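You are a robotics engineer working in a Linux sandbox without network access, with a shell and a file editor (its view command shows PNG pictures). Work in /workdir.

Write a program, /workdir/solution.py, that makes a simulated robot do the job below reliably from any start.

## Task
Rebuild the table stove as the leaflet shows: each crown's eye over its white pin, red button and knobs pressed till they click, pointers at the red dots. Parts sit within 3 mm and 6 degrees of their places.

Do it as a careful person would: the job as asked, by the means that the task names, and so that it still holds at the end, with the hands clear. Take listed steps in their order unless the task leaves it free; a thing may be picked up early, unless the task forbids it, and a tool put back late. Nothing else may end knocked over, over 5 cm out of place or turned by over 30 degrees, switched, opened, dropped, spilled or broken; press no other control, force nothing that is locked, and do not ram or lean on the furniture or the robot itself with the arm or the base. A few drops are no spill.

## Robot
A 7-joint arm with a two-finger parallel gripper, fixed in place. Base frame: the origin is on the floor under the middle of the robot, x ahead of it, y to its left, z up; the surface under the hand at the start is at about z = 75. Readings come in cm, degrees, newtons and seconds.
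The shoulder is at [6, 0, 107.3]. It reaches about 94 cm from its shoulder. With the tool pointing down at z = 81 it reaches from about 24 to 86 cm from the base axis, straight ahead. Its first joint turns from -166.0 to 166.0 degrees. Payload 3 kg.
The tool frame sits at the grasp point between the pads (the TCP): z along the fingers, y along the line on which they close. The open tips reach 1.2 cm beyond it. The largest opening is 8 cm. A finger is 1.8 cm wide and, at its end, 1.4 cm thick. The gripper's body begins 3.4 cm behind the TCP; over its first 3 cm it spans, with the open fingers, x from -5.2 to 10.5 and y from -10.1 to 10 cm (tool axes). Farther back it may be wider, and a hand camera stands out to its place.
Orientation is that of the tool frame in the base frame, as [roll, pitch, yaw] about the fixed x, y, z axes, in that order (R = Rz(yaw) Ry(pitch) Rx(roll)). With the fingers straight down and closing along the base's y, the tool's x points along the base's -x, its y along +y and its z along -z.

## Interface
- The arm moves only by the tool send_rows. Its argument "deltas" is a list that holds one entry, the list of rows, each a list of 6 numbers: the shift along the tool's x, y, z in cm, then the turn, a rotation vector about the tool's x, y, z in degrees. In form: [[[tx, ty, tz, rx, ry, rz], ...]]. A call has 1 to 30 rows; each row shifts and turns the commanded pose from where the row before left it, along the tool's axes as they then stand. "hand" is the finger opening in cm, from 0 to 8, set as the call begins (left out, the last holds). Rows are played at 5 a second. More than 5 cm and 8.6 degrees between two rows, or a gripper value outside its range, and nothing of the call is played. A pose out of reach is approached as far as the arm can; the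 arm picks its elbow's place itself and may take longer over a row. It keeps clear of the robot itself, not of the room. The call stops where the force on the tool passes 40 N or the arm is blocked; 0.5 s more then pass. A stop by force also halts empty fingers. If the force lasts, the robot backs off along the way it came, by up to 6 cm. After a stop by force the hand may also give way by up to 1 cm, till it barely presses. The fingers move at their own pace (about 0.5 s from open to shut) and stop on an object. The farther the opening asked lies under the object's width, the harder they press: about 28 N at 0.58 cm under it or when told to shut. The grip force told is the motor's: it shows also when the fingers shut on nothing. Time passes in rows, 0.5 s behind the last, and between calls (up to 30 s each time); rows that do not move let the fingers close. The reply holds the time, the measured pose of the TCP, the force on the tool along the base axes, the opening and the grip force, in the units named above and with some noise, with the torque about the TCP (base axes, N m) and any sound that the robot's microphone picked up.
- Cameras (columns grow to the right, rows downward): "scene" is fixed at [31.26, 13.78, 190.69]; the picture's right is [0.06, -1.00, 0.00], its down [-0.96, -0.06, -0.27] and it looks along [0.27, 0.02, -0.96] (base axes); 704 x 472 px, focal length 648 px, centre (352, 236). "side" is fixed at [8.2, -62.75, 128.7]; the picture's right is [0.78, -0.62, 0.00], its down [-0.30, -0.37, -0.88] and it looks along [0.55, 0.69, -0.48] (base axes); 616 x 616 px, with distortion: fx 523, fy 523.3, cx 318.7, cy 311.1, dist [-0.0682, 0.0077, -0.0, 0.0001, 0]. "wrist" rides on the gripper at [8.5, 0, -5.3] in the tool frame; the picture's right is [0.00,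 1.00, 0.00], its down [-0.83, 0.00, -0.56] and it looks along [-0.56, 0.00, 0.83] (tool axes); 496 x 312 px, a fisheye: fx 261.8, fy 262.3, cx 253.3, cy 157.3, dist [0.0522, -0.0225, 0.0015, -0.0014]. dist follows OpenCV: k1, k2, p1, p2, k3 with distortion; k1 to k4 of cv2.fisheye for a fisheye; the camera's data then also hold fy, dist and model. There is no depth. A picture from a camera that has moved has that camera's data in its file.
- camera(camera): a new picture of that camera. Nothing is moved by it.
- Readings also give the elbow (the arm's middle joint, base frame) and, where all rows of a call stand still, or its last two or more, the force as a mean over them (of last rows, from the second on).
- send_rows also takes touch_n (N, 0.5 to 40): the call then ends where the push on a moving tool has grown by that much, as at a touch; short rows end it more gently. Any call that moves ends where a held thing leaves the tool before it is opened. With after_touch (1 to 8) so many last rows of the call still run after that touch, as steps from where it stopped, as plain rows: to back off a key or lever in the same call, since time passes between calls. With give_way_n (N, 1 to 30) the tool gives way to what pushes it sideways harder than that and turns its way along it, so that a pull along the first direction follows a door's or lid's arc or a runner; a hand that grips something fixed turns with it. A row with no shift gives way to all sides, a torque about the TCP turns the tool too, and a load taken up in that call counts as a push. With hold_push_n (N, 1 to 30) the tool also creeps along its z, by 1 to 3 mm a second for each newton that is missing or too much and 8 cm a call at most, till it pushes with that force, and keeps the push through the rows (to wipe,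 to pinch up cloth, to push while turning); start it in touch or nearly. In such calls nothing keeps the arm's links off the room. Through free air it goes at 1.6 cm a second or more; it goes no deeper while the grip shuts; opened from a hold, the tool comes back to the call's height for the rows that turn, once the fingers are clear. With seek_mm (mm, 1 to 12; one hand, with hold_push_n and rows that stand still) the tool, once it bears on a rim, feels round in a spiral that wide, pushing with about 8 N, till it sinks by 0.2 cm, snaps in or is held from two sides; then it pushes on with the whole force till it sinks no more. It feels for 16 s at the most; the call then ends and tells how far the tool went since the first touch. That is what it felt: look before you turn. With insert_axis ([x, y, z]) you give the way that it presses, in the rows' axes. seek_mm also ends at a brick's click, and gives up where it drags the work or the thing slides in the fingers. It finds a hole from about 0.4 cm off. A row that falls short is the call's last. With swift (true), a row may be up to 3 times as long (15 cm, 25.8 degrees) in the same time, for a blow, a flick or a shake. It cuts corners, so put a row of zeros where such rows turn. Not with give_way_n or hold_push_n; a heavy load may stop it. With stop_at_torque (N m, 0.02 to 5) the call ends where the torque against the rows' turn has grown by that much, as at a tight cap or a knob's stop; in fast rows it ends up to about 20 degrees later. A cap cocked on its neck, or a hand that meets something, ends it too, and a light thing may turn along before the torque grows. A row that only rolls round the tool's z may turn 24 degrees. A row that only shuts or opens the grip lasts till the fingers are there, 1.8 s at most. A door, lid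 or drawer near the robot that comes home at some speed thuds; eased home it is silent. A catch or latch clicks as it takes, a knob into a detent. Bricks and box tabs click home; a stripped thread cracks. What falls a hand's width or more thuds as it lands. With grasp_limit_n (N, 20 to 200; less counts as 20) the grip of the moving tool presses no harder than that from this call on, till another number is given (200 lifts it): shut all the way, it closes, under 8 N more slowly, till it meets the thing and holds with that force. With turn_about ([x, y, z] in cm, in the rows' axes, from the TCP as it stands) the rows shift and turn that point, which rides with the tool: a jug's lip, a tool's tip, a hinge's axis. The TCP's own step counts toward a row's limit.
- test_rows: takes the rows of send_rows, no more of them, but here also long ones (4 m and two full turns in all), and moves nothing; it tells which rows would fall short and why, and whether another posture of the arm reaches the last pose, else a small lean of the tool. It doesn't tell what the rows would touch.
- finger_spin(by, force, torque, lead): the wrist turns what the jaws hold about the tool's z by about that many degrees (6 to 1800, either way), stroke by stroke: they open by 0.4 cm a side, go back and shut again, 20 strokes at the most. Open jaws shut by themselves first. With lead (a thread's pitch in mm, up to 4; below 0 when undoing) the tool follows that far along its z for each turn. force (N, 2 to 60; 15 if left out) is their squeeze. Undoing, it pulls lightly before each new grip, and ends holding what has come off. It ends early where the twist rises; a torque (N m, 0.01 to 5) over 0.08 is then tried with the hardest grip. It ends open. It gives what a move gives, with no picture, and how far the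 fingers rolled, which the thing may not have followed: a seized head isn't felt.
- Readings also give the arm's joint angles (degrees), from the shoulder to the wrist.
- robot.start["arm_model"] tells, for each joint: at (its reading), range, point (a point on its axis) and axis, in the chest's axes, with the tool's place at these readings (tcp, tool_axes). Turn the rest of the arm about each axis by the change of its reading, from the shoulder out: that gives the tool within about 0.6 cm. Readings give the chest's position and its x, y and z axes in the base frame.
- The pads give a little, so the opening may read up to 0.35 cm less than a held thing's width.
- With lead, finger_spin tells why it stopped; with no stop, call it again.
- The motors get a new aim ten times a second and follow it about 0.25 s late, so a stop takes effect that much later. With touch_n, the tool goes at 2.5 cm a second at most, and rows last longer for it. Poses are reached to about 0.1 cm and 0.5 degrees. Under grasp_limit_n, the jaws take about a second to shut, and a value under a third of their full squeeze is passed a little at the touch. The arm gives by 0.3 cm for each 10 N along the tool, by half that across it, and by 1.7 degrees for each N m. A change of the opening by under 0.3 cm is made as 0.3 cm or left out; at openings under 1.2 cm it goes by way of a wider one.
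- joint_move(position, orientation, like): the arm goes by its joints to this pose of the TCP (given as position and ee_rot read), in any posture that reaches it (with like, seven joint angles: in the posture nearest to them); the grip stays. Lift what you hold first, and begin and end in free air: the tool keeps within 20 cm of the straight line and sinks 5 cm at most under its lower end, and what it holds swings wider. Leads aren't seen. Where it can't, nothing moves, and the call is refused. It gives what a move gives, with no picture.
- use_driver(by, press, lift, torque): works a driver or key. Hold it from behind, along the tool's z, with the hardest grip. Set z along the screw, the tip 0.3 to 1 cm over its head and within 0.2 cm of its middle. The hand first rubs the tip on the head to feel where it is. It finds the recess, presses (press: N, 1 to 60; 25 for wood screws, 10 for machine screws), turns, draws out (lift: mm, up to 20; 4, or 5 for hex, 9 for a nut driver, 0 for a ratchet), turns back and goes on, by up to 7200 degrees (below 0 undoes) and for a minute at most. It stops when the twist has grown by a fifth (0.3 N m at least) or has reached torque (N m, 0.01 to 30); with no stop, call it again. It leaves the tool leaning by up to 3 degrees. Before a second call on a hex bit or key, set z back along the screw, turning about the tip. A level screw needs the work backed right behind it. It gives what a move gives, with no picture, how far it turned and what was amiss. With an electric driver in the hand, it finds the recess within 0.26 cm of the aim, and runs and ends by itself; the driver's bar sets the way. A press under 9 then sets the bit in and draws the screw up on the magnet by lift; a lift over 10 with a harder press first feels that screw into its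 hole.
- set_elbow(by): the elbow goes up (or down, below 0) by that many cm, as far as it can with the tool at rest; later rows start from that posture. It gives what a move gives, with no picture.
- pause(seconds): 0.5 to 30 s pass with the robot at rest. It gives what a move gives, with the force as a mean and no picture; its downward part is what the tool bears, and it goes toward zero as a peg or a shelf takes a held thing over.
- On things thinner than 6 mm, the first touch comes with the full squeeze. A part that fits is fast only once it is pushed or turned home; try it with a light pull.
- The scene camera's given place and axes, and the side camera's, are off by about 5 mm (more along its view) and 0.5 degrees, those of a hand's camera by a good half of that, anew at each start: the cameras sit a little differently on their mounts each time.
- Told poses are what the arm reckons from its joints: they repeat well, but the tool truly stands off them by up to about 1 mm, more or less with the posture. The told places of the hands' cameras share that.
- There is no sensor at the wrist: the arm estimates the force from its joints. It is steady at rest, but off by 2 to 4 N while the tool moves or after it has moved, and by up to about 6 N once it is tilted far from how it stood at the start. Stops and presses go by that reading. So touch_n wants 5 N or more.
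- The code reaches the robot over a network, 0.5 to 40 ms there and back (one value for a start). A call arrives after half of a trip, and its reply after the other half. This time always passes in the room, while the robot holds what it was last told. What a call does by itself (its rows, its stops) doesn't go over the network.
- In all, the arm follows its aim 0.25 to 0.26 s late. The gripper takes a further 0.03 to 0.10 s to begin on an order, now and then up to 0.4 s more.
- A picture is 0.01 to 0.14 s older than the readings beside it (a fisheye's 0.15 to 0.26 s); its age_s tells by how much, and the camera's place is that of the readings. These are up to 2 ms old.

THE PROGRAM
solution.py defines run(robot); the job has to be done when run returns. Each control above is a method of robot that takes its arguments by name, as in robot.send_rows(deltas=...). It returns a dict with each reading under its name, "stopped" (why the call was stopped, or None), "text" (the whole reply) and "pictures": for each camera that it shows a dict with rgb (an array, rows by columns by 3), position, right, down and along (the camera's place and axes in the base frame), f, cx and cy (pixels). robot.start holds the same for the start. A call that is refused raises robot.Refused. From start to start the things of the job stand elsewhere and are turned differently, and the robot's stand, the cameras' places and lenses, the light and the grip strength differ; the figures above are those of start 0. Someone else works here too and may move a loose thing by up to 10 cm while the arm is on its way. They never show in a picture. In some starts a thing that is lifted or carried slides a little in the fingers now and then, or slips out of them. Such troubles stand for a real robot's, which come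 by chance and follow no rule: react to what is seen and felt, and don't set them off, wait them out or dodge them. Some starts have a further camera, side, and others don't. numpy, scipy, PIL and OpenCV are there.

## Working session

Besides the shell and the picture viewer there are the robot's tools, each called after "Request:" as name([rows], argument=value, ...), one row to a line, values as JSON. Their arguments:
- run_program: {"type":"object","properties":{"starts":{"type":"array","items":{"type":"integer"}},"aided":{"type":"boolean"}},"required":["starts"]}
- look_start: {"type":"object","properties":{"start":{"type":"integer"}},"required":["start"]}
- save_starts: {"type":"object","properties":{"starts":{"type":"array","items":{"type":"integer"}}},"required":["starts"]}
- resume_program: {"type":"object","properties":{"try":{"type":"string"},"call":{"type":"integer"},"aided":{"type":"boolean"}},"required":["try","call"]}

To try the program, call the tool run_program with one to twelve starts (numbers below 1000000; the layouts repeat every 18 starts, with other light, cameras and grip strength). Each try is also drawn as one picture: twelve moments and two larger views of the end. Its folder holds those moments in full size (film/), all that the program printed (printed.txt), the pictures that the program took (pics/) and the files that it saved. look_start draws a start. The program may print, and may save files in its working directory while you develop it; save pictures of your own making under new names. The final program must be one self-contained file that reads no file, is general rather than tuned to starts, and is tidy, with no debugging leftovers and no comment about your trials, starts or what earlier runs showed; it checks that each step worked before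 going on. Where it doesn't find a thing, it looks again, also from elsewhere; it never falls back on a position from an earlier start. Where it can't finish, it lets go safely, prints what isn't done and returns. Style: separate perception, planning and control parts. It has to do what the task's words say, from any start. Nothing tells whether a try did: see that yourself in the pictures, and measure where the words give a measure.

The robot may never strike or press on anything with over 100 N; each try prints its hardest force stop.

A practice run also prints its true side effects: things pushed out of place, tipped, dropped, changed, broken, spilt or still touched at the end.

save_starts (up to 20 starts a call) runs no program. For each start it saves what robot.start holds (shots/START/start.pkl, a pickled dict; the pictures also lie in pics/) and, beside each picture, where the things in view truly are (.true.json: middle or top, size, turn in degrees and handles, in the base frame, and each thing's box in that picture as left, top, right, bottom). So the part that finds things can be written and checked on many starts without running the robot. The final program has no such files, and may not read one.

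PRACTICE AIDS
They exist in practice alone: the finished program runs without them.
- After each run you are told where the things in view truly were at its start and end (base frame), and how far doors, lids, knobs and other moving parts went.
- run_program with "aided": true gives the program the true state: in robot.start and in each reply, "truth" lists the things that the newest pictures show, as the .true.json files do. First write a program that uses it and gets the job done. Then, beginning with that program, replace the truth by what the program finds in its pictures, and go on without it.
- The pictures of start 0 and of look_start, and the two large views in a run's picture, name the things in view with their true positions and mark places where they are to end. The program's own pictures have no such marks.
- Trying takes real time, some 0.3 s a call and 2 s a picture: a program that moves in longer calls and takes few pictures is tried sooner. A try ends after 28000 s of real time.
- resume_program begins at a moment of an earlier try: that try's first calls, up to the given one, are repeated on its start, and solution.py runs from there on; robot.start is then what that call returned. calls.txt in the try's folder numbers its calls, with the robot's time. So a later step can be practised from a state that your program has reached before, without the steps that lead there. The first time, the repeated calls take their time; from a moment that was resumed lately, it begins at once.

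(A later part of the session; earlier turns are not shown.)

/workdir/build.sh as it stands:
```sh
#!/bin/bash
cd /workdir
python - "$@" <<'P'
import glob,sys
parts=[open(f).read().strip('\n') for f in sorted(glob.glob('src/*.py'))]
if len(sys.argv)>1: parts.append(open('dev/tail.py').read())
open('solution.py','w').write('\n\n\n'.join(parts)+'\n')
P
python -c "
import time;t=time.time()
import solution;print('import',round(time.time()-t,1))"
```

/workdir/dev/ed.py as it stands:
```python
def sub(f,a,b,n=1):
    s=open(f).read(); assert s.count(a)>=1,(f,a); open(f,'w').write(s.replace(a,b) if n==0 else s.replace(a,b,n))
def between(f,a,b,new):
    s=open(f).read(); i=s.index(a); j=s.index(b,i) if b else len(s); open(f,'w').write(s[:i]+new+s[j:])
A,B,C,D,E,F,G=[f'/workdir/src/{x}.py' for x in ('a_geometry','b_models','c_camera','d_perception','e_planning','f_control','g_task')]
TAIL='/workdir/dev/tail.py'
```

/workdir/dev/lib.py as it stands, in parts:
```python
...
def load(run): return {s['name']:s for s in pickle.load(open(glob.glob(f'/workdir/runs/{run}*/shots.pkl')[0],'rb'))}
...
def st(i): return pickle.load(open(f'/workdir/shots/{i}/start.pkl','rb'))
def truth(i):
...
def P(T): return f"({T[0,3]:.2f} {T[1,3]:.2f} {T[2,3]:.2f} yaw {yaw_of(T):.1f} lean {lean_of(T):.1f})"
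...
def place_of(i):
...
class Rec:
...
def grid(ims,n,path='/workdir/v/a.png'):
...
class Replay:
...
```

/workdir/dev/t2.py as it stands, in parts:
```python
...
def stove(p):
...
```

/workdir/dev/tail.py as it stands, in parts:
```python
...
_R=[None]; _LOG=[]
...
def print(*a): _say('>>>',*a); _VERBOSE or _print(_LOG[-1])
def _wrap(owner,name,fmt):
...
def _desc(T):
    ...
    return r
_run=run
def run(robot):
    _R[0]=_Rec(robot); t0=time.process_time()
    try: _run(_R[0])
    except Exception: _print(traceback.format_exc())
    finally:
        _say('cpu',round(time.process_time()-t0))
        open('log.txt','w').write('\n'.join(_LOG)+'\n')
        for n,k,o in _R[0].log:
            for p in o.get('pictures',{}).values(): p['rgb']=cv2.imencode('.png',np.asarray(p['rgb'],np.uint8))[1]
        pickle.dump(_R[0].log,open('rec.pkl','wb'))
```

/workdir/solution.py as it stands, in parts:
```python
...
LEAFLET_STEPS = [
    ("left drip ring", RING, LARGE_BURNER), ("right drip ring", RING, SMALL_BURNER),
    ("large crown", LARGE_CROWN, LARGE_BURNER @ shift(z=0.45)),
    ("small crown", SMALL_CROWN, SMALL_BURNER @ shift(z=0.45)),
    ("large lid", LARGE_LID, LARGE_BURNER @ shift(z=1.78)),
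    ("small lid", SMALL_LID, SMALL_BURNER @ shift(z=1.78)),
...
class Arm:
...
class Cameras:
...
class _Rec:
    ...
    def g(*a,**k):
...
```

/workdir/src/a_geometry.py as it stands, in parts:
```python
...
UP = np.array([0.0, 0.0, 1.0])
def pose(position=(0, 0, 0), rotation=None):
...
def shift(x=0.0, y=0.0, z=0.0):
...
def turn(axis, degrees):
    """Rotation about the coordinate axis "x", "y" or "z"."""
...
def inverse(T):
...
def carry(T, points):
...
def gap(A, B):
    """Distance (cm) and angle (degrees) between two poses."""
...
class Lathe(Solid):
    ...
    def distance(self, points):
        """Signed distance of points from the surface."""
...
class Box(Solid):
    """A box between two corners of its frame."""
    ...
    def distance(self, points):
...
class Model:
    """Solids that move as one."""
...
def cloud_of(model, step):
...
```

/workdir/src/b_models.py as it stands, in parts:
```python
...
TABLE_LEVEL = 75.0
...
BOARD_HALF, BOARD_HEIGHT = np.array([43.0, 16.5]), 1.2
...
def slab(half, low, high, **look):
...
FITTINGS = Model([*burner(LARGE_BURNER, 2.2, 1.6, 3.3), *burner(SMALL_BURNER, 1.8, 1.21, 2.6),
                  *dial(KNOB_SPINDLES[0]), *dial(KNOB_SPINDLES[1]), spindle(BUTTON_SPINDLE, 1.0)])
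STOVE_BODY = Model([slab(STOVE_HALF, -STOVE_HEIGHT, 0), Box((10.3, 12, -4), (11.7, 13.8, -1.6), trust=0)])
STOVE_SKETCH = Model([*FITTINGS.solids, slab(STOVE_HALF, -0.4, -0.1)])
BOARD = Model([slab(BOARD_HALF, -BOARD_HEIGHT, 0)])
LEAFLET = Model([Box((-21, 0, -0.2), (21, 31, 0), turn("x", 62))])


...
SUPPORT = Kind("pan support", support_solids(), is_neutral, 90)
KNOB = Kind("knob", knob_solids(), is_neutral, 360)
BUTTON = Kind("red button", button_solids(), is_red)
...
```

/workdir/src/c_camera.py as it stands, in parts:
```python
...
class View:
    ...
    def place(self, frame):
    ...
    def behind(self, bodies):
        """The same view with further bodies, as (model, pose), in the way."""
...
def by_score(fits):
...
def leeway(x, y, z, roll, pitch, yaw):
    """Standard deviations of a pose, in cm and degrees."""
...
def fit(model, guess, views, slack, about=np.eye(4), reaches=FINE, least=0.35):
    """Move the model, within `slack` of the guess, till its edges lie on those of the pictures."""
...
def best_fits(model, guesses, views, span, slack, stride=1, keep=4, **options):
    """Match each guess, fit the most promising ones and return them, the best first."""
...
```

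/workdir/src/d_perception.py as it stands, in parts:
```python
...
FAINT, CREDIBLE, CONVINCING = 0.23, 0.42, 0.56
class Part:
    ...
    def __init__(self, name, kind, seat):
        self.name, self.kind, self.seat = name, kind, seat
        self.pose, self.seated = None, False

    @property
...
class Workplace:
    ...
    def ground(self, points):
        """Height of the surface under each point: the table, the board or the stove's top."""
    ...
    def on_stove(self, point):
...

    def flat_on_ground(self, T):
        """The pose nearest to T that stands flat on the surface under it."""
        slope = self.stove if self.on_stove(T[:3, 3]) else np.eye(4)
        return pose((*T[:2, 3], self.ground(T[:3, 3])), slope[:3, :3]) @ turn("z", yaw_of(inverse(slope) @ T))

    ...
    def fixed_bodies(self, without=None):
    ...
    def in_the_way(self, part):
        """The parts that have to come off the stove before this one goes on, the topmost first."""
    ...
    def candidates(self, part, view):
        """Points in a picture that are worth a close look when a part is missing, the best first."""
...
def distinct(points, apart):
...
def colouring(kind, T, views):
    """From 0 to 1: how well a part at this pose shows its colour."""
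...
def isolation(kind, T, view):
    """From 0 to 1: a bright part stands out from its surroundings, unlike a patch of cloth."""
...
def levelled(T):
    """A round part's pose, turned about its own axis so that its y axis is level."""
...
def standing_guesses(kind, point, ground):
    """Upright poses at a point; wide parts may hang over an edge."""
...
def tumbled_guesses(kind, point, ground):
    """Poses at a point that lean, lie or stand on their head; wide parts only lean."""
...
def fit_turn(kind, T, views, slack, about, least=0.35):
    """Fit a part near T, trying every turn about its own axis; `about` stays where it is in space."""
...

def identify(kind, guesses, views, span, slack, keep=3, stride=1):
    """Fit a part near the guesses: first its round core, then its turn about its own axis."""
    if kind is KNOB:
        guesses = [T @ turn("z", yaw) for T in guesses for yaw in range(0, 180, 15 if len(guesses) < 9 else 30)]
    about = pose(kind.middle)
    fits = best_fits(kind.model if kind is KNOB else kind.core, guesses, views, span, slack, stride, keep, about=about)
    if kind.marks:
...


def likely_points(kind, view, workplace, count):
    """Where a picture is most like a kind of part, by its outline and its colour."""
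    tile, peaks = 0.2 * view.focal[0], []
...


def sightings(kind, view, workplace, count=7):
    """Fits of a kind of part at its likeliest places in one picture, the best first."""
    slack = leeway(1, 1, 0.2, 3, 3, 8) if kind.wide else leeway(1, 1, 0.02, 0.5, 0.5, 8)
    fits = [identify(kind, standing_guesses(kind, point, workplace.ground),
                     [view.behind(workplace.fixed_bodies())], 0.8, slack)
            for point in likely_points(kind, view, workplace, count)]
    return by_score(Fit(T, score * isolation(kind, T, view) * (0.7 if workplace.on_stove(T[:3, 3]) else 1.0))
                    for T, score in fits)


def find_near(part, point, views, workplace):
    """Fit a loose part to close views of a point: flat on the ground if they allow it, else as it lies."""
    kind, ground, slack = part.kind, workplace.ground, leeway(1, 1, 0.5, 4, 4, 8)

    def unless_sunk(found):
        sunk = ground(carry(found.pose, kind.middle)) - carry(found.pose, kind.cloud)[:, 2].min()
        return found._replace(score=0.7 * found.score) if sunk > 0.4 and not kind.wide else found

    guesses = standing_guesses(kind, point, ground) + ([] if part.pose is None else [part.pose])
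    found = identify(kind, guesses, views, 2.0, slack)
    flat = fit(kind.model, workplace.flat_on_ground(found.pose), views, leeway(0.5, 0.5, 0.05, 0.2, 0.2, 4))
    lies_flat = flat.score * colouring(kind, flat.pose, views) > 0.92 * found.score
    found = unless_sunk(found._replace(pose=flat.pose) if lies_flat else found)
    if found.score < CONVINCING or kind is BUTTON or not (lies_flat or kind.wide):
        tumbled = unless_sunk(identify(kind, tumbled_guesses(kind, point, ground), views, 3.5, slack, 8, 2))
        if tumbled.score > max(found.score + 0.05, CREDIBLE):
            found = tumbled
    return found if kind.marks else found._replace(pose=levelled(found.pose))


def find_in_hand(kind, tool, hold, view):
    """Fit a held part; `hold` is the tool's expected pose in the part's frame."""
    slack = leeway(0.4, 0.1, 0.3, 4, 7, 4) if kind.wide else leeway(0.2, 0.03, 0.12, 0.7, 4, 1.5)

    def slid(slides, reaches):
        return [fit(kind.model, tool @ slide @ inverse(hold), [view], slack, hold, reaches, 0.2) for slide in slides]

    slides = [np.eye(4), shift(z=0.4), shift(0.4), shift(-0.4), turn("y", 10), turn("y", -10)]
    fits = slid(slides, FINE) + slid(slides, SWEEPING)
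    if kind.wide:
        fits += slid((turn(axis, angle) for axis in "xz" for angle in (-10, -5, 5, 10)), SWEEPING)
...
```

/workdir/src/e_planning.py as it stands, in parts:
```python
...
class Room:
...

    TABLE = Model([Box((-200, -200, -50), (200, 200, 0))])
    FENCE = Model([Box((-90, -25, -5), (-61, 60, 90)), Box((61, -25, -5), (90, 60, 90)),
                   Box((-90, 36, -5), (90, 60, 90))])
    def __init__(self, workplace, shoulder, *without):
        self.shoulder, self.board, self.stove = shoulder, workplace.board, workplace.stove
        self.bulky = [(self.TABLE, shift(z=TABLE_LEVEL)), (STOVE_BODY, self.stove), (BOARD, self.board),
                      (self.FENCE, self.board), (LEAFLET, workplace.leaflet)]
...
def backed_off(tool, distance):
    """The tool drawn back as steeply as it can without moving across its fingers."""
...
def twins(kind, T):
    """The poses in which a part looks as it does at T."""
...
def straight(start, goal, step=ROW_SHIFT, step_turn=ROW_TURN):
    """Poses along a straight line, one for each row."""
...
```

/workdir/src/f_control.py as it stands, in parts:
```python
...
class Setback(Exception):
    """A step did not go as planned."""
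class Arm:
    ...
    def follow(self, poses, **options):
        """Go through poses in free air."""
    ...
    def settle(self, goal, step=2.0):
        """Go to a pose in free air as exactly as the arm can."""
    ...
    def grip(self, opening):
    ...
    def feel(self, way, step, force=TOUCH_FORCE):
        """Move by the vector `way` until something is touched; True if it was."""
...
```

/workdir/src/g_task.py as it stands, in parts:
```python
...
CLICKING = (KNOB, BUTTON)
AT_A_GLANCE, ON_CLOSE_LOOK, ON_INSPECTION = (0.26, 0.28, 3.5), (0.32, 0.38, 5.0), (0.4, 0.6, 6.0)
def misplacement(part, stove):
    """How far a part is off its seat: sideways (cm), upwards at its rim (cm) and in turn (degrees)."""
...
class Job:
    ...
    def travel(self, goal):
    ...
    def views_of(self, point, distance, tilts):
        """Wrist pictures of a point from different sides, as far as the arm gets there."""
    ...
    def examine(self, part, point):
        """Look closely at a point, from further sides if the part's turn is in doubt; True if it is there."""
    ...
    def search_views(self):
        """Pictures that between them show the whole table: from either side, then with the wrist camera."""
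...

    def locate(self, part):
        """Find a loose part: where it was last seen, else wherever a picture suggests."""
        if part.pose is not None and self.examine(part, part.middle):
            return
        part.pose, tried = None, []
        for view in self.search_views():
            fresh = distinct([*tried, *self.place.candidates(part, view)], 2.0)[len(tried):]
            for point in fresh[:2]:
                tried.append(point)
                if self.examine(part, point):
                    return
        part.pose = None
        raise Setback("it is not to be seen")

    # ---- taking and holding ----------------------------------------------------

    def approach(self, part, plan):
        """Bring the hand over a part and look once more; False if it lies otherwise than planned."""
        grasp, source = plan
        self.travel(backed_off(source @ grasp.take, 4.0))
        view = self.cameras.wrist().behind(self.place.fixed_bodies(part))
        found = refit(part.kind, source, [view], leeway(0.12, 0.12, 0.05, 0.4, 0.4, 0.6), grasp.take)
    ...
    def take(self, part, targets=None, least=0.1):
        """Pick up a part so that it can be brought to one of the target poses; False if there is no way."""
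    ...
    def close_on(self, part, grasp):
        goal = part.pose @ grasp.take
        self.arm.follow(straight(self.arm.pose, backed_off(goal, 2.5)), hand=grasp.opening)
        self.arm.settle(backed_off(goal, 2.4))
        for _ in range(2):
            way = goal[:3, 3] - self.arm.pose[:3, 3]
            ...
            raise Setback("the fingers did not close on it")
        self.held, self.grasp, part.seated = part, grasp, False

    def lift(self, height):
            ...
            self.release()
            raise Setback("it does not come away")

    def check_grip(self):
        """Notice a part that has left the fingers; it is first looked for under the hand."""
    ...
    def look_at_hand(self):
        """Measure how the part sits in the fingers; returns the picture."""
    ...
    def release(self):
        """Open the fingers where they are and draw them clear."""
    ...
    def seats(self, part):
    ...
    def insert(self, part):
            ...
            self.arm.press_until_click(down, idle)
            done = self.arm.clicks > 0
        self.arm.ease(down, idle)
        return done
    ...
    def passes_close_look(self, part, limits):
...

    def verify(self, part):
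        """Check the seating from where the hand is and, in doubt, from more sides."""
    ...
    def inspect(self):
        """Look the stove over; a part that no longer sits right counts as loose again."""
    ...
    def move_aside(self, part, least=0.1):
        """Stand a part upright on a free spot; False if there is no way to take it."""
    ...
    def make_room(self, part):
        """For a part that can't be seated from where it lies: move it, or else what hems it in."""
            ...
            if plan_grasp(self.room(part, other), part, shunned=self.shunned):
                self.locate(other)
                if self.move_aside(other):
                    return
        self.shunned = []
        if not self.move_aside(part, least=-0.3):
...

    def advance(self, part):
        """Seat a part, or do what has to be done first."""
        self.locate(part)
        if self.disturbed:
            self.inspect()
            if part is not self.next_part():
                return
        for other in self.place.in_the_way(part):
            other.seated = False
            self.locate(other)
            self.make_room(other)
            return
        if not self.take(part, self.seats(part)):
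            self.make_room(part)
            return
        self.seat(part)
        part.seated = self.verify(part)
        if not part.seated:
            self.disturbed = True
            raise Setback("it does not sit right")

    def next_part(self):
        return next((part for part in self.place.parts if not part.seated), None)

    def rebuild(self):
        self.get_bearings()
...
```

```bash
cd /workdir; for r in runs/017_* runs/018_* runs/019_* runs/020_* runs/021_*; do echo "=== $r"; awk '/^def _run\(robot\)/{buf=""} {buf=buf"\n"$0} END{print buf}' $r/solution.py | cut -c1-220 | grep -v "^\s*$"; echo ---; cut -c1-200 $r/printed.txt | head -24; done
```

```text
=== runs/017_start1
def _run(robot):
    a=_arm(robot); sh=np.array([6,0,107.3])
    G=shift(78.0,-17,77.8)@turn('z',0)@turn('y',15)@DOWN
    _print(_desc(G), G[:3,2])
    G=shift(78.0,-17,77.8)@turn('y',-15)@DOWN
    _print(_desc(G), G[:3,2])
    a.play(sweep(sh,a.pose,a.roll,shift(z=12)@G))
    a.play(straight(a.pose,shift(z=5)@G,2))
    _print(a.feel(-UP*5,0.3,7),a.pose[:3,3]); _sup(robot,'down')
    a.grip(0.0); _print(a.width); _sup(robot,'shut'); T=a.pose
    for k in (2,4,6,8):
        a.play(straight(a.pose,shift(k,0,1)@T,0.3)); _sup(robot,f'{k} {a.width} {a.state["force"]} {a.pose[:3,3]}')
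    for k in (5,10,15,22):
        a.play(straight(a.pose,shift(4,0,k)@T,0.6)); _sup(robot,f'up {k} {a.width} {a.state["force"]}')
---
head 0 lean 15 reach 71.1 bend 79 roll -11 [-0.25881905  0.         -0.96592583]
head 0 lean 15 reach 61.4 bend 24 roll -21 [ 0.25881905  0.         -0.96592583]
True [ 77.91 -17.02  82.31]
down [('round ', [73.9, -17.1, 78.5], 0), ('yellow', [86.0, -19.1, 76.5], None)]
0.0
shut [('round ', [73.7, -17.5, 78.5], 0), ('yellow', [86.0, -19.2, 76.5], None)]
2 0.0 [0.3, 0.7, -0.1] [ 79.88 -16.95  83.27] [('round ', [73.7, -17.5, 78.5], 0), ('yellow', [86.0, -19.2, 76.5], None)]
4 0.0 [0.8, 0.5, -0.2] [ 81.84 -17.    83.28] [('round ', [73.7, -17.5, 78.5], 0), ('yellow', [86.0, -19.2, 76.5], None)]
6 0.0 [0.7, -0.5, -0.6] [ 83.98 -17.02  83.39] [('round ', [73.7, -17.5, 78.5], 0), ('yellow', [86.0, -19.2, 76.5], None)]
8 0.0 [2.1, 1.2, -0.2] [ 85.9  -17.03  83.25] [('round ', [73.7, -17.5, 78.5], 0), ('yellow', [86.0, -19.2, 76.5], None)]
up 5 0.0 [0.7, -0.1, -2.3] [('round ', [73.7, -17.5, 78.5], 0), ('yellow', [86.0, -19.2, 76.5], None)]
up 10 0.0 [1.9, 0.6, -1.0] [('round ', [73.7, -17.5, 78.5], 0), ('yellow', [86.0, -19.2, 76.5], None)]
up 15 0.0 [1.9, -0.2, -1.2] [('round ', [73.7, -17.5, 78.5], 0), ('yellow', [86.0, -19.2, 76.5], None)]
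up 22 0.0 [1.9, 1.5, -1.2] [('round ', [73.7, -17.5, 78.5], 0), ('yellow', [86.0, -19.2, 76.5], None)]
=== runs/018_start1
def _run(robot):
    a=_arm(robot); sh=np.array([6,0,107.3])
    G=shift(83.5,-18.5,76.4)@turn('z',170)@turn('y',20)@DOWN
    _print(_desc(G), G[:3,2])
    a.grip(8.0)
    a.play(straight(a.pose,shift(-10,0,0)@a.pose))
    a.play(sweep(sh,a.pose,a.roll,shift(-4,0,14)@G))
    a.play(straight(a.pose,shift(z=6)@G,2)); _sup(robot,'above')
    _print(a.feel(-UP*6,0.3,7),a.pose[:3,3]); _sup(robot,'down')
    a.grip(0.0); _print(a.width); _sup(robot,'shut'); T=a.pose
    for k in (2,4):
        a.play(straight(a.pose,shift(k,0,1)@T,0.3)); _sup(robot,f'{k} {a.width} {a.state["force"]} {a.pose[:3,3]}')
    for k in (5,10,15,22):
        a.play(straight(a.pose,shift(1,0,k)@T,0.6)); _sup(robot,f'up {k} {a.width} {a.state["force"]}')
---
head 170 lean 20 reach 65.9 bend 24 roll -186 [ 0.33682409 -0.05939117 -0.93969262]
above [('round ', [73.7, -17.5, 78.5], 0), ('yellow', [86.0, -19.2, 76.5], None)]
True [ 83.56 -18.6   76.99]
down [('round ', [73.5, -17.4, 78.5], 0), ('yellow', [85.7, -19.2, 76.1], None)]
0.3
shut [('round ', [73.6, -17.4, 78.5], 0), ('yellow', [85.4, -18.8, 76.5], None)]
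2 0.3 [0.8, 0.1, -0.8] [ 85.42 -18.55  77.87] [('round ', [75.4, -17.9, 78.6], 10), ('yellow', [86.7, -18.8, 76.7], None)]
4 0.3 [0.7, -0.4, -1.1] [ 87.51 -18.6   78.15] [('round ', [77.4, -18.0, 78.7], 11), ('yellow', [88.6, -18.9, 76.8], None)]
up 5 0.3 [1.7, 0.3, -1.6] [('round ', [75.2, -18.0, 80.4], 31), ('yellow', [85.7, -18.8, 79.5], None)]
up 10 0.3 [0.7, 0.3, -2.1] [('round ', [77.3, -18.0, 82.5], 57), ('yellow', [85.1, -18.6, 83.5], None)]
up 15 0.3 [1.1, -0.4, -2.9] [('round ', [81.2, -18.2, 85.9], 92), ('yellow', [84.9, -18.6, 88.3], None)]
up 22 0.3 [1.2, 0.4, -3.1] [('round ', [81.3, -18.1, 92.8], 93), ('yellow', [84.9, -18.5, 95.2], None)]
=== runs/019_start1
def _run(robot):
    a=_arm(robot); sh=np.array([6,0,107.3])
    a.play(straight(a.pose,shift(-8,0,0)@a.pose,1))
    T=a.pose
    _print(robot.pause(seconds=20)['text']); _sup(robot,'wait')
    for k in range(3):
        a.play([shift(0,0,7)@T,shift(0,0,-7)@T]*8+[T]*3,swift=True); _sup(robot,f'shake {a.state["force"]} {a.state["stopped"]} {a.width}')
---
clock: 162.5
position: [76.55, -18.56, 99.12]
ee_rot: [179.9, -20.3, -9.9]
force: [0.7, 0.3, -3.0]
mean force: [0.57, 0.36, -2.91]
ft_torque: [-0.02, -0.08, 0.04]
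grip_width: 0.3
finger_force: 43.7
joint angles: [-32.9, 28.6, 20.2, 99.1, -13.0, 34.0, -177.2]
elbow: [25.99, -9.48, 131.31]
chest position: [0.02, 0.0, 107.29]
chest axes: [[1.0, 0.0, 0.0], [0.0, 1.0, 0.0], [0.0, 0.0, 1.0]]
wait [('round ', [73.3, -18.1, 92.9], 93), ('yellow', [76.9, -18.5, 95.2], None)]
shake [0.6, 0.0, -2.7] None 0.3 [('round ', [73.5, -18.6, 92.4], 93), ('yellow', [76.6, -18.3, 94.6], None)]
shake [0.5, 0.1, -1.6] None 0.3 [('round ', [72.4, -19.0, 92.4], 85), ('yellow', [76.4, -18.9, 94.4], None)]
shake [1.3, 0.6, -3.0] None 0.3 [('round ', [73.8, -19.0, 92.3], 98), ('yellow', [76.7, -18.8, 94.3], None)]
=== runs/020_start15
def _run(robot):
    a=_arm(robot); T0=a.pose; sh=np.array([6,0,107.3])
    L=shift(77.8,-22.4,75.7)@turn('x',-6.6)@shift(-77.8,22.4,-75.7)
    a.play(straight(a.pose,shift(0,0,1.2)@T0,0.5))
    T1=shift(-14,-8.5,1.2)@T0; T1=pose(T1[:3,3])@turn('z',lean_and_heading(T1)[1])@DOWN
    a.play(straight(a.pose,shift(z=0.8)@T1,0.8))
    a.feel(-UP*3.5,0.2); a.grip(2.5)
    a.play(straight(a.pose,shift(0,0,9)@a.pose,2)); a.grip(8.0)
    cam=inverse(pose((8.5,0,-5.3)))
    for h,tilt in ((90,0),(90,25),(0,0)):
        G=shift(71,-31,77)@turn('z',h)@turn('y',tilt)@DOWN@shift(0,0,-7)
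        a.play(sweep(sh,a.pose,a.roll,G)); a.rest(); _sup(robot,'w','wrist')
    _sup(robot,'s')
---
w [('round ', [64.0, -31.4, 77.4], -68.0, 10), ('yellow', [78.3, -27.8, 76.2], None, None)]
w [('round ', [64.0, -31.4, 77.4], -68.0, 10), ('yellow', [78.3, -27.8, 76.2], None, None)]
w [('round ', [64.0, -31.4, 77.4], -68.0, 10), ('yellow', [78.3, -27.8, 76.2], None, None)]
s [('round ', [64.0, -31.4, 77.4], -68.0, 10), ('yellow', [78.3, -27.8, 76.2], None, None)]
=== runs/021_start15
def _run(robot):
    a=_arm(robot); sh=np.array([6,0,107.3])
    G=shift(73.8,-29.5,76.6)@turn('y',14)@turn('z',90)@DOWN
    _print(_desc(G),G[:3,1],G[:3,2])
    a.play(straight(a.pose,shift(0,0,4)@a.pose,2)); a.grip(0.0)
    a.play(sweep(sh,a.pose,a.roll,shift(2,0,9)@G))
    a.play(straight(a.pose,shift(0.8,0,3)@G,1))
    idle=a.rest(); _print(idle)
    _print(a.feel(np.array([-0.8,0,-3.6]),0.2,8),a.pose[:3,3]); _sup(robot,'down','wrist')
    a.play([a.pose]*10,hold_push_n=20); _print(a.state['force'],a.pose[:3,3])
    T=a.pose; side=np.sign(T[0,1])
    for w in (1.3,2,2.7,3.4,4.1,4.8,5.5,6.5,7.5):
        goal=T@shift(0,-side*w/2,0)
        d=inverse(a.pose)@goal; d[2,3]=0
        a.play([a.pose@d]*2,hand=w,hold_push_n=20)
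        _sup(robot,f'{w} {a.width} {a.state["finger_force"]} {a.state["force"]} {np.round(a.pose[:3,3],2)} {a.state["stopped"]}','wrist')
    _sup(robot,'end')
---
head 90 lean 14 reach 70.5 bend 74 roll -110 [-9.70295726e-01  6.12323400e-17  2.41921896e-01] [-0.2419219   0.         -0.97029573]
[-1.1  -0.96  1.33]
True [ 73.93 -29.51  76.69]
down [('round ', [64.1, -31.0, 77.4], -69.0, 1), ('yellow', [77.9, -27.8, 76.0], None, None)]
[-3.5, 2.2, 20.7] [ 73.95 -29.53  76.64]
1.3 1.03 0.0 [5.2, -1.3, 19.9] [ 73.53 -29.55  76.75] None [('round ', [64.0, -31.0, 77.4], -70.0, 1), ('yellow', [77.9, -27.9, 76.0], None, None)]
2 1.7 0.0 [-0.1, -0.9, 19.0] [ 72.95 -29.56  76.86] None [('round ', [62.7, -31.1, 77.4], -72.0, 0), ('yellow', [77.5, -28.0, 76.0], None, None)]
2.7 2.51 0.0 [-5.0, -0.4, 22.0] [ 72.49 -29.55  76.94] None [('round ', [61.9, -31.0, 77.4], -73.0, 0), ('yellow', [77.2, -28.0, 76.0], None, None)]
3.4 3.27 0.2 [-3.1, -2.1, 22.7] [ 72.4  -29.57  77.01] None [('round ', [61.7, -31.1, 77.4], -73.0, 0), ('yellow', [77.3, -28.1, 76.0], None, None)]
4.1 4.05 0.0 [1.3, -3.2, 18.3] [ 72.   -29.56  77.11] None [('round ', [61.3, -31.1, 77.4], -72.0, 0), ('yellow', [77.3, -28.1, 76.0], None, None)]
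4.8 4.83 0.0 [2.9, -3.7, 16.9] [ 71.69 -29.56  77.18] None [('round ', [60.6, -31.3, 77.4], -71.0, 4), ('yellow', [77.1, -28.1, 76.0], None, None)]
5.5 5.52 0.0 [3.0, -4.1, 18.4] [ 71.26 -29.49  77.24] None [('round ', [59.9, -31.5, 77.4], -69.0, 7), ('yellow', [76.9, -28.1, 76.0], None, None)]
6.5 6.49 0.0 [4.7, -3.0, 19.8] [ 70.8  -29.49  77.36] None [('round ', [59.1, -31.8, 77.3], -66.0, 11), ('yellow', [76.6, -28.1, 76.0], None, None)]
7.5 7.43 0.0 [3.3, -1.9, 19.3] [ 70.3  -29.5   77.49] None [('round ', [58.8, -33.6, 77.3], -50.0, 16), ('yellow', [76.4, -28.2, 76.0], None, None)]
end [('round ', [58.8, -33.6, 77.3], -50.0, 16), ('yellow', [76.4, -28.2, 76.0], None, None)]
```

```bash
cd /workdir; export OMP_NUM_THREADS=1 OPENBLAS_NUM_THREADS=1; rm -rf /tmp/src_v4; cp -r src /tmp/src_v4; mkdir -p dev/snap; cat > dev/snap1.py <<'E'
exec(open('/workdir/dev/lib.py').read())
run_,upto=sys.argv[1],int(sys.argv[2])
r=Replay(run_,upto); j=Job(r); snaps={}
def snap(j):
    w=j.place
    return dict(stove=w.stove,board=w.board,leaflet=w.leaflet,parts=[(p.pose,p.seated) for p in w.parts],corr=dict(j.cameras.corrections),mount=j.cameras.mount,shoulder=j.arm.shoulder,side=j.side,opening=j.arm.opening)
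adv=Job.advance
def advance(s,p):
    snaps[r.i]=snap(s); print(r.i,p.name,flush=True); return adv(s,p)
Job.advance=advance
try: j.rebuild()
except Replay.End as e: print('end',e)
pickle.dump(snaps,open(f'/workdir/dev/snap/{run_}.pkl','wb'))
E
(python dev/snap1.py 029_start15 272 > /tmp/s15.txt 2>&1 &) ; python dev/snap1.py 029_start7 256; python dev/snap1.py 029_start2 390; cat /tmp/s15.txt
```

```text
21 left drip ring
61 right drip ring
98 large crown
130 small crown
The small crown: it is no longer where it was.
141 small crown
182 large lid
216 small lid
253 left pan support
end 257 send_rows
22 left drip ring
62 right drip ring
98 large crown
The large crown: the arm fell short of its goal.
112 large crown
The large crown: it slipped out of the fingers.
132 large crown
167 large crown
204 small crown
239 large lid
The large lid: it slipped out of the fingers.
261 large lid
316 small lid
350 left pan support
386 right pan support
end 391 send_rows
21 left drip ring
58 right drip ring
95 large crown
129 small crown
165 large lid
200 small lid
235 left pan support
269 right pan support
end 273 send_rows
```

```bash
cd /workdir; export OMP_NUM_THREADS=1 OPENBLAS_NUM_THREADS=1; cat > /tmp/e.py <<'E'
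exec(open('/workdir/dev/ed.py').read())
sub(B,'BOARD = Model([slab(BOARD_HALF, -BOARD_HEIGHT, 0)])\n','BOARD = Model([slab(BOARD_HALF, -BOARD_HEIGHT, 0)])\nTABLE = Model([Box((-200, -200, 0), (200, 200, TABLE_LEVEL))])\n')
sub(E,'    TABLE = Model([Box((-200, -200, -50), (200, 200, 0))])\n','')
sub(E,'[(self.TABLE, shift(z=TABLE_LEVEL)), (STOVE_BODY','[(TABLE, np.eye(4)), (STOVE_BODY')
sub(D,'self.pose, self.seated = None, False\n','self.pose, self.seated, self.clicked = None, False, False\n')
sub(D,'''    def flat_on_ground(self, T):''','''    def pile_height(self, point, radius):
        """How high the fittings and the seated parts stand over the ground around a point."""
        points = np.vstack([carry(T, cloud_of(model, 0.35)) for model, T in self.fixed_bodies()[1:]])
        near = np.linalg.norm(points[:, :2] - point[:2], axis=1) < radius
        return (points[near, 2] - self.ground(point)).max(initial=0.0)

    def admits(self, kind, T):
        """From 0 to 1: whether a part can be at this pose without sticking in something."""
        points = carry(T, kind.cloud[::3])
        depth = -min(model.distance(carry(inverse(B), points), 0.1).min()
                     for model, B in [(TABLE, np.eye(4)), (BOARD, self.board), *self.fixed_bodies()])
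        return np.interp(depth, (0.35, 1.2), (1.0, 0.3))

    def flat_on_ground(self, T):''')
between(D,'def identify(','def likely_points','''def identify(kind, guesses, views, credit, span, slack, keep=3, stride=1):
    """Fit a part near the guesses: first its round core, then its turn; `credit` weighs each pose."""
    if kind is KNOB:
        guesses = [T @ turn("z", yaw) for T in guesses for yaw in range(0, 180, 15 if len(guesses) < 9 else 30)]
    about = pose(kind.middle)
    fits = best_fits(kind.model if kind is KNOB else kind.core, guesses, views, span, slack, stride, keep, about=about)
    if kind.marks:
        fits.sort(key=lambda f: -f.score * credit(f.pose))
        fits = [fit_turn(kind, f.pose, views, slack, about) for f in fits[:1 + keep // 4]]
    return by_score(f._replace(score=f.score * credit(f.pose)) for f in fits)[0]


''')
between(D,'def sightings(','def find_in_hand','''def sightings(kind, view, workplace, count=7):
    """Fits of a kind of part at its likeliest places in one picture, the best first."""
    slack = leeway(1, 1, 0.2, 3, 3, 8) if kind.wide else leeway(1, 1, 0.02, 0.5, 0.5, 8)
    masked = [view.behind(workplace.fixed_bodies())]

    def credit(T):
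        return colouring(kind, T, masked) * isolation(kind, T, view) * (0.7 if workplace.on_stove(T[:3, 3]) else 1)

    return by_score(identify(kind, standing_guesses(kind, point, workplace.ground), masked, credit, 0.8, slack)
                    for point in likely_points(kind, view, workplace, count))


def find_near(part, point, views, workplace):
    """Fit a loose part to close views of a point: flat on the ground if they allow it, else as it lies."""
    kind, slack = part.kind, leeway(1, 1, 0.5, 4, 4, 8)
    seat, pile = workplace.stove @ part.seat, workplace.pile_height(point, kind.radius)

    def credit(T):
        return colouring(kind, T, views) * workplace.admits(kind, T)

    def also_on_top(guesses):
        return guesses + [shift(z=pile) @ T for T in guesses if pile > 0.5]

    guesses = also_on_top(standing_guesses(kind, point, workplace.ground))
    fits = [identify(kind, guesses + ([] if part.pose is None else [part.pose]), views, credit, 2.0, slack)]
    if np.linalg.norm((seat[:3, 3] - point)[:2]) < 5:
        on_seat = fit_turn(kind, seat, views, leeway(0.3, 0.3, 0.15, 2, 2, 4), pose(kind.middle))
        fits.append(on_seat._replace(score=on_seat.score * credit(on_seat.pose)))
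    found = by_score(fits)[0]
    flat = fit(kind.model, workplace.flat_on_ground(found.pose), views, leeway(0.5, 0.5, 0.05, 0.2, 0.2, 4))
    lies_flat = flat.score * credit(flat.pose) > 0.92 * found.score
    if lies_flat:
        found = found._replace(pose=flat.pose)
    if found.score < CONVINCING or kind is BUTTON or not (lies_flat or kind.wide):
        guesses = also_on_top(tumbled_guesses(kind, point, workplace.ground))
        tumbled = identify(kind, guesses, views, credit, 3.5, slack, 8, 2)
        if tumbled.score > max(found.score + 0.05, CREDIBLE):
            found = tumbled
    return found if kind.marks else found._replace(pose=levelled(found.pose))


''')
between(G,'    def locate(self, part):','    # ---- taking and holding','''    def locate(self, part):
        """Find a loose part: where it was last seen, else wherever a picture suggests; True if found."""
        if part.pose is not None and self.examine(part, part.middle):
            return True
        part.pose, tried = None, []
        for view in self.search_views():
            fresh = distinct([*tried, *self.place.candidates(part, view)], 2.0)[len(tried):]
            for point in fresh[:2]:
                tried.append(point)
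                if self.examine(part, point):
                    return True
        part.pose = None
        return self.examine(part, carry(self.place.stove @ part.seat, part.kind.middle))

''')
sub(G,'''        grasp, source = plan
        self.travel(''','''        grasp, source = plan
        self.arm.grip(grasp.opening)
        self.travel(''')
sub(G,'''        self.arm.follow(straight(self.arm.pose, backed_off(goal, 2.5)), hand=grasp.opening)
        self.arm.settle(backed_off(goal, 2.4))
''','''        self.arm.settle(backed_off(goal, 2.4))
''')
sub(G,'self.held, self.grasp, part.seated = part, grasp, False','self.held, self.grasp, self.shunned = part, grasp, []')
sub(G,'''            raise Setback("it does not come away")
''','''            raise Setback("it does not come away")
        part.clicked = False
''')
sub(G,'            done = self.arm.clicks > 0\n','            done = part.clicked = self.arm.clicks > 0\n')
sub(G,'''    def verify(self, part):''','''    def is_home(self, part):
        """Whether a part that counts as loose is on its seat after all, as when it fell onto it."""
        near = (misplacement(part, self.place.stove) < 2 * np.array(ON_CLOSE_LOOK)).all()
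        return near and (part.clicked or part.kind not in CLICKING) and self.passes_close_look(part, ON_CLOSE_LOOK)

    def verify(self, part):''')
sub(G,'''                self.locate(other)
                if self.move_aside(other):
                    return
''','''                if self.locate(other) and self.move_aside(other):
                    return
''')
between(G,'    def advance(self, part):','    def next_part','''    def advance(self, part):
        """Seat a part, or do what has to be done first."""
        found = self.locate(part)
        part.seated = found and self.is_home(part)
        if self.disturbed:
            self.inspect()
        if part is not self.next_part():
            return
        for other in self.place.in_the_way(part):
            other.seated = False
            if self.locate(other) and self.place.on_stove(other.middle):
                self.make_room(other)
                return
        if not found:
            raise Setback("it is not to be seen")
        if not self.take(part, self.seats(part)):
            self.make_room(part)
            return
        self.seat(part)
        part.seated = self.verify(part)
        if not part.seated:
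            self.disturbed = True
            raise Setback("it does not sit right")

''')
sub(TAIL,"_run=run\n","""_SNAP={}
def _snap(j):
    w=j.place
    return dict(stove=w.stove,board=w.board,leaflet=w.leaflet,parts=[(p.pose,p.seated) for p in w.parts],corr=dict(j.cameras.corrections),mount=j.cameras.mount,shoulder=j.arm.shoulder,side=j.side,opening=j.arm.opening)
_adv0=Job.advance
def _adv(j,p):
    _SNAP[len(_R[0].log)-1]=_snap(j); return _adv0(j,p)
Job.advance=_adv
_wrap(Job,'is_home',lambda r,j,p:f"{p.name} {r}")
_run=run
""")
sub(TAIL,"        pickle.dump(_R[0].log,open('rec.pkl','wb'))","        pickle.dump(_R[0].log,open('rec.pkl','wb')); pickle.dump(_SNAP,open('snap.pkl','wb'))")
E
python /tmp/e.py; ./build.sh dev; cat > /tmp/a.py <<'E'
exec(open('/workdir/dev/lib.py').read())
r=Rec('029_start1'); w=Workplace()
w.stove=pose((61.71,20.94,81.74))@turn('z',-89.7); w.board=place_of(1).board; w.leaflet=place_of(1).leaflet
vs=[r.view(i) for i in (233,236)]
w.stove=fit(FITTINGS,w.stove,vs,leeway(.3,.3,.1,.2,.2,.5),least=0.1).pose
for p in w.parts[:5]: p.seated=True; p.pose=w.stove@p.seat
p=w.parts[5]; t=time.time()
f=find_near(p,np.array([65.1,12.2,82.5]),[v.behind(w.fixed_bodies(p)) for v in vs],w); print(P(f.pose),f.score,time.time()-t); p.pose=f.pose; print(misplacement(p,w.stove))
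E
python /tmp/a.py
```

```text
import 0.6
(65.02 12.19 83.43 yaw 76.7 lean 5.3) 0.5538772363677114 2.019073486328125
[0.04749162 0.12645637 0.        ]
```

```bash
cd /workdir; export OMP_NUM_THREADS=1 OPENBLAS_NUM_THREADS=1; cat > dev/mk.py <<'E'
# usage: mk.py exp.py run@call [run@call ...] ; builds a dev solution.py which resumes with injected state
import sys,pickle,base64,glob,os,subprocess,numpy as np
os.chdir('/workdir'); snaps=[]
for a in sys.argv[2:]:
    run,call=a.split('@'); f=f'dev/snap/{run}.pkl'
    if not os.path.exists(f): f=f'runs/{run}/snap.pkl'
    S=pickle.load(open(f,'rb')); k=max(c for c in S if c<=int(call)); s=dict(S[k])
    log=pickle.load(open(f'runs/{run}/rec.pkl','rb')); i=int(call)
    while 'position' not in log[i][2]: i-=1
    s['at']=log[i][2]['position']; s['name']=a
    if os.path.exists(f'dev/snap/{run}.extra.pkl'): s.update(pickle.load(open(f'dev/snap/{run}.extra.pkl','rb')))
    snaps.append(s)
subprocess.run(['./build.sh','dev'],stdout=subprocess.DEVNULL)
open('solution.py','a').write(f'''
import base64
_STATES=pickle.loads(base64.b64decode({base64.b64encode(pickle.dumps(snaps))!r}))
def _job(robot):
    s=min(_STATES,key=lambda s:np.linalg.norm(np.array(s['at'])-robot.start['position'])); _print('state',s['name'])
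    a=Arm.__new__(Arm); a.robot=robot; a.state=robot.start; a.shoulder=s['shoulder']; a.opening=robot.start['grip_width']; a.clicks=0
    c=Cameras.__new__(Cameras); c.robot=robot; c.arm=a; c.mount=s['mount']; c.corrections=s['corr']
    A0,C0,V0=Arm,Cameras,View; g=globals(); g['Arm']=lambda r:a; g['Cameras']=lambda r,x:c; g['View']=lambda p:None
    class R: start={{'pictures':{{'scene':None}}}}
    j=Job(R); g['Arm'],g['Cameras'],g['View']=A0,C0,V0
    w=j.place; w.stove,w.board,w.leaflet=s['stove'],s['board'],s['leaflet']; j.side=s['side']; j.s=s
    for p,(T,seated) in zip(w.parts,s['parts']): p.pose,p.seated=T,seated
    return j
def _tr(robot,tag,cam='scene'):
    r=robot.camera(camera=cam)
    _print(f"#{{len(_R[0].log)-1}}",tag,[(t['name'][:6],t['centre'],t.get('yaw'),t.get('tilt')) for t in r.get('truth',[]) if any(x in t['name'] for x in ('napkin','towel','support','board'))])
'''+open(sys.argv[1]).read())
E
cat > /tmp/a.py <<'E'
exec(open('/workdir/dev/lib.py').read())
for run,c in (('029_start15',269),('029_start2',386),('029_start7',253)):
    s=pickle.load(open(f'dev/snap/{run}.pkl','rb'))[c]; B=s['board']; print(run,'board',P(B),'stove in board',P(inverse(B)@s['stove']), 'shoulder in board',np.round(carry(inverse(B),s['shoulder']),1))
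    for (n,_,_),(T,seated) in zip(LEAFLET_STEPS,s['parts']):
        if not seated: print('   ',n,P(inverse(B)@T))
    for t in truth(int(run.split('start')[1])):
        if 'towel' in t['name'] or 'napkin' in t['name']: print('   ',t['name'],np.round(carry(inverse(B),t['centre']),1),t.get('size'),[np.round(carry(inverse(B),c),0).tolist() for c in t.get('corners',[])])
w=place_of(1); B=w.board; print('L1',P(B),np.round(carry(inverse(B),(6,0,107)),1),[(p.name,P(inverse(B)@p.pose)) for p in w.parts[6:]])
ims=[]
for i in (1,2,15,7):
    im=np.asarray(st(i)['pictures']['scene']['rgb'])[:,:,::-1]; ims.append(cv2.resize(im,(880,590)))
grid(ims,2)
E
python /tmp/a.py
```

```text
029_start15 board (65.81 20.86 76.19 yaw -89.7 lean 0.0) stove in board (-0.13 -3.95 5.56 yaw -0.0 lean 0.2) shoulder in board [ 20.6 -59.9  31.1]
    right pan support (43.32 12.11 -0.97 yaw 112.2 lean 6.9)
    left knob (-23.80 -5.26 0.01 yaw 29.4 lean 0.4)
    right knob (30.11 -4.35 0.01 yaw 94.3 lean 0.3)
    red button (25.77 -12.31 0.01 yaw 89.7 lean 0.0)
029_start2 board (70.38 15.96 76.16 yaw -90.1 lean 0.0) stove in board (-0.11 -3.65 5.53 yaw 0.2 lean 0.1) shoulder in board [ 16.  -64.4  31.1]
    right pan support (40.39 13.58 -1.14 yaw 104.5 lean 6.5)
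    left knob (-23.70 -5.06 0.04 yaw 31.4 lean 0.5)
    right knob (23.52 -4.93 0.03 yaw -29.5 lean 0.3)
    red button (28.43 -6.53 0.03 yaw 90.1 lean 0.0)
029_start7 board (65.63 11.21 76.18 yaw -90.0 lean 0.0) stove in board (1.29 -11.10 5.00 yaw -2.5 lean 3.8) shoulder in board [ 11.2 -59.6  31.1]
    left pan support (-39.68 13.89 -1.11 yaw 147.9 lean 6.6)
    right pan support (39.37 9.62 -0.71 yaw 98.7 lean 7.5)
    left knob (-23.52 -5.15 0.02 yaw 31.5 lean 0.2)
    right knob (23.65 -15.94 0.02 yaw -91.5 lean 0.1)
    red button (31.18 -18.34 -1.18 yaw 90.0 lean 0.0)
L1 (65.82 20.89 76.19 yaw -89.9 lean 0.0) [ 20.8 -59.8  30.8] [('left pan support', '(-35.31 7.71 -0.04 yaw -10.1 lean 0.0)'), ('right pan support', '(37.90 12.44 0.01 yaw 96.9 lean 0.0)'), ('left knob', '(-23.72 -5.30 -0.04 yaw 29.9 lean 0.0)'), ('right knob', '(30.88 -7.45 -0.04 yaw -170.1 lean 0.0)'), ('red button', '(26.48 -10.45 0.01 yaw -78.1 lean 0.0)')]
```

View /workdir/v/a.png

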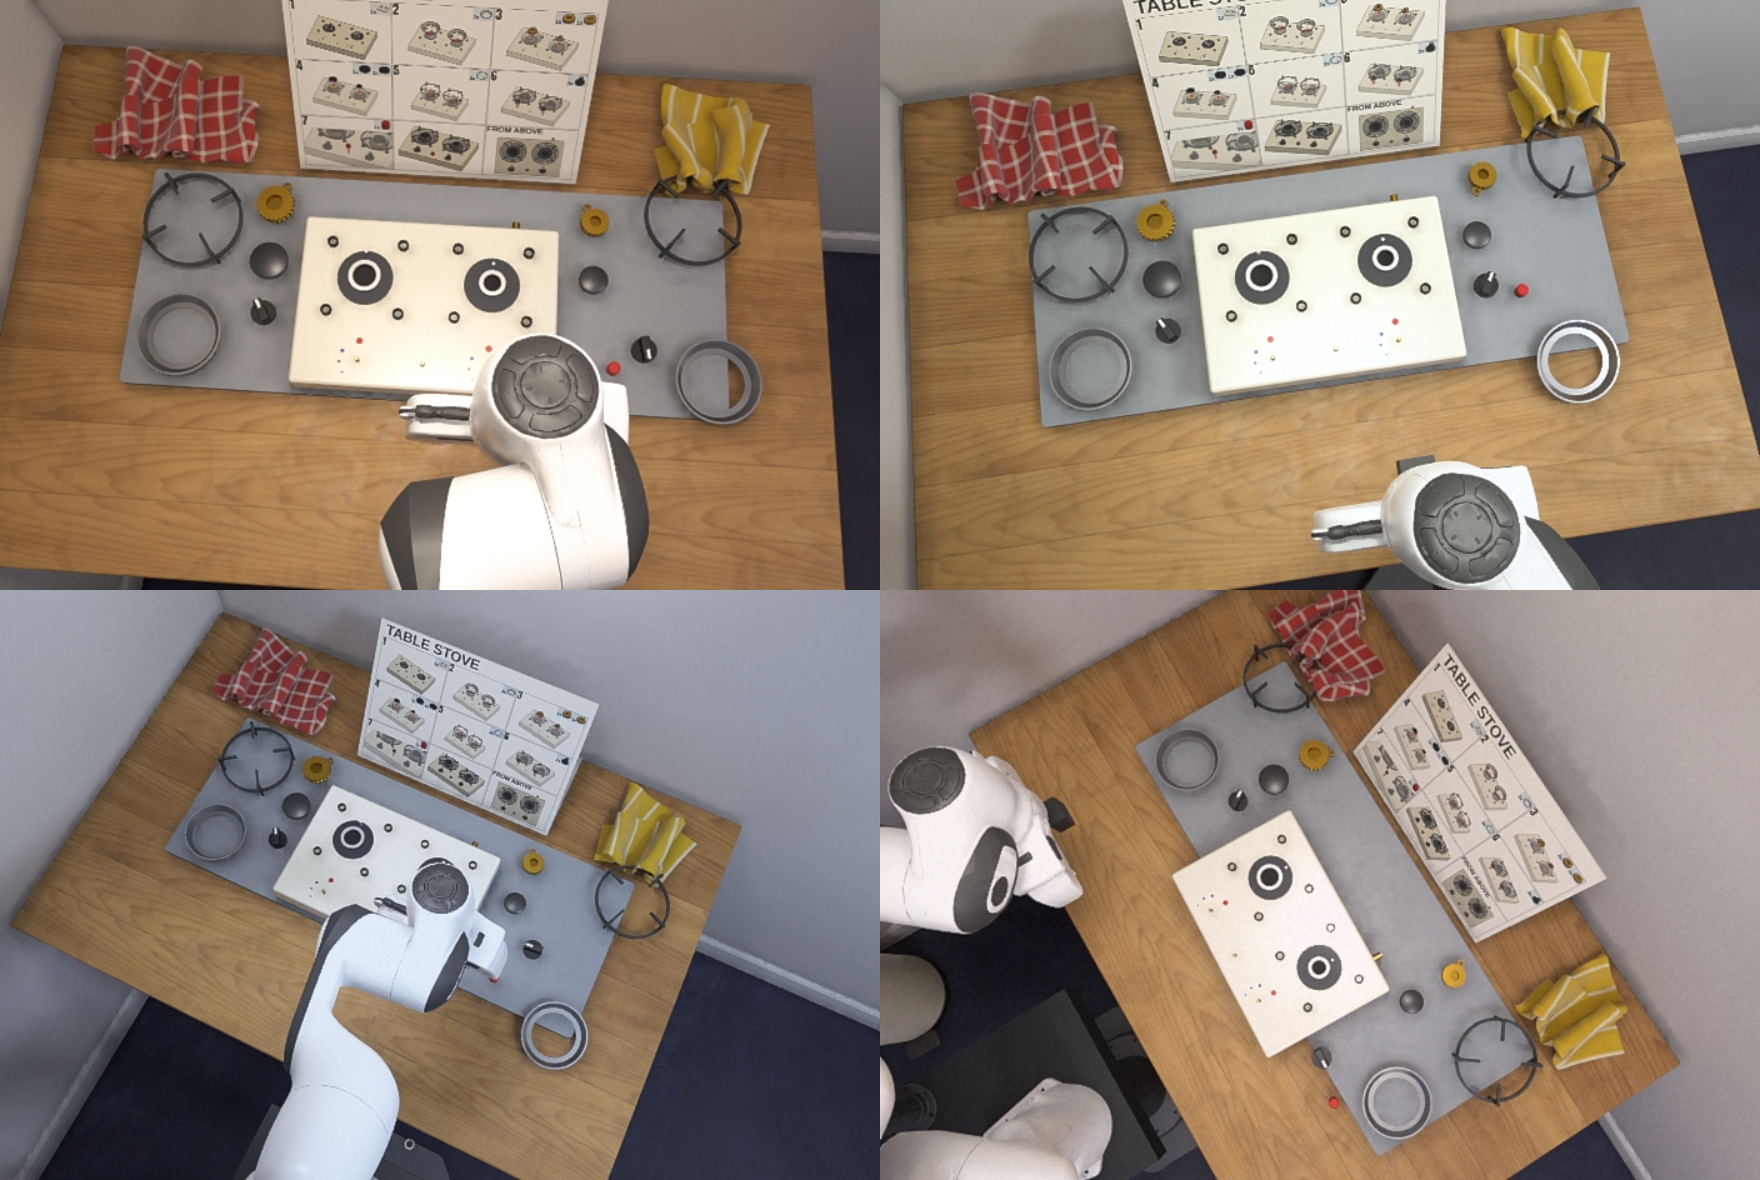

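```bash
cd /workdir; export OMP_NUM_THREADS=1 OPENBLAS_NUM_THREADS=1; cat > dev/x1.py <<'E'
def _run(robot):
    j=_job(robot); a=j.arm; w=j.place; part=j.next_part(); B=w.board
    j.locate(part); _tr(robot,'start')
    side=np.sign(carry(inverse(B),part.middle)[0])
    target=B@shift(36.5*side,-22.6,-1.2)
    near=min(twins(SUPPORT,target),key=lambda T:gap(T,part.pose)[1])
    print(j.take(part)); j.look_at_hand(); _tr(robot,'lifted')
    goal=min(twins(SUPPORT,target),key=lambda T:gap(T,part.pose)[1])@j.grasp.hold
    _print(_desc(goal))
    a.follow(straight(a.pose,shift(z=5.5)@goal,1.5,4)); _tr(robot,'carried'); j.look_at_hand()
    goal=min(twins(SUPPORT,target),key=lambda T:gap(T,part.pose)[1])@j.grasp.hold
    a.settle(shift(z=2.5)@goal); a.feel(-UP*2.7,0.3); j.release(); _tr(robot,'down')
    j.views_of(carry(target,(0,7,2)),24,(0,0)); _tr(robot,'w','wrist')
E
python dev/mk.py dev/x1.py 029_start15@269 029_start2@386 029_start7@253
```

```text
(no output)
```

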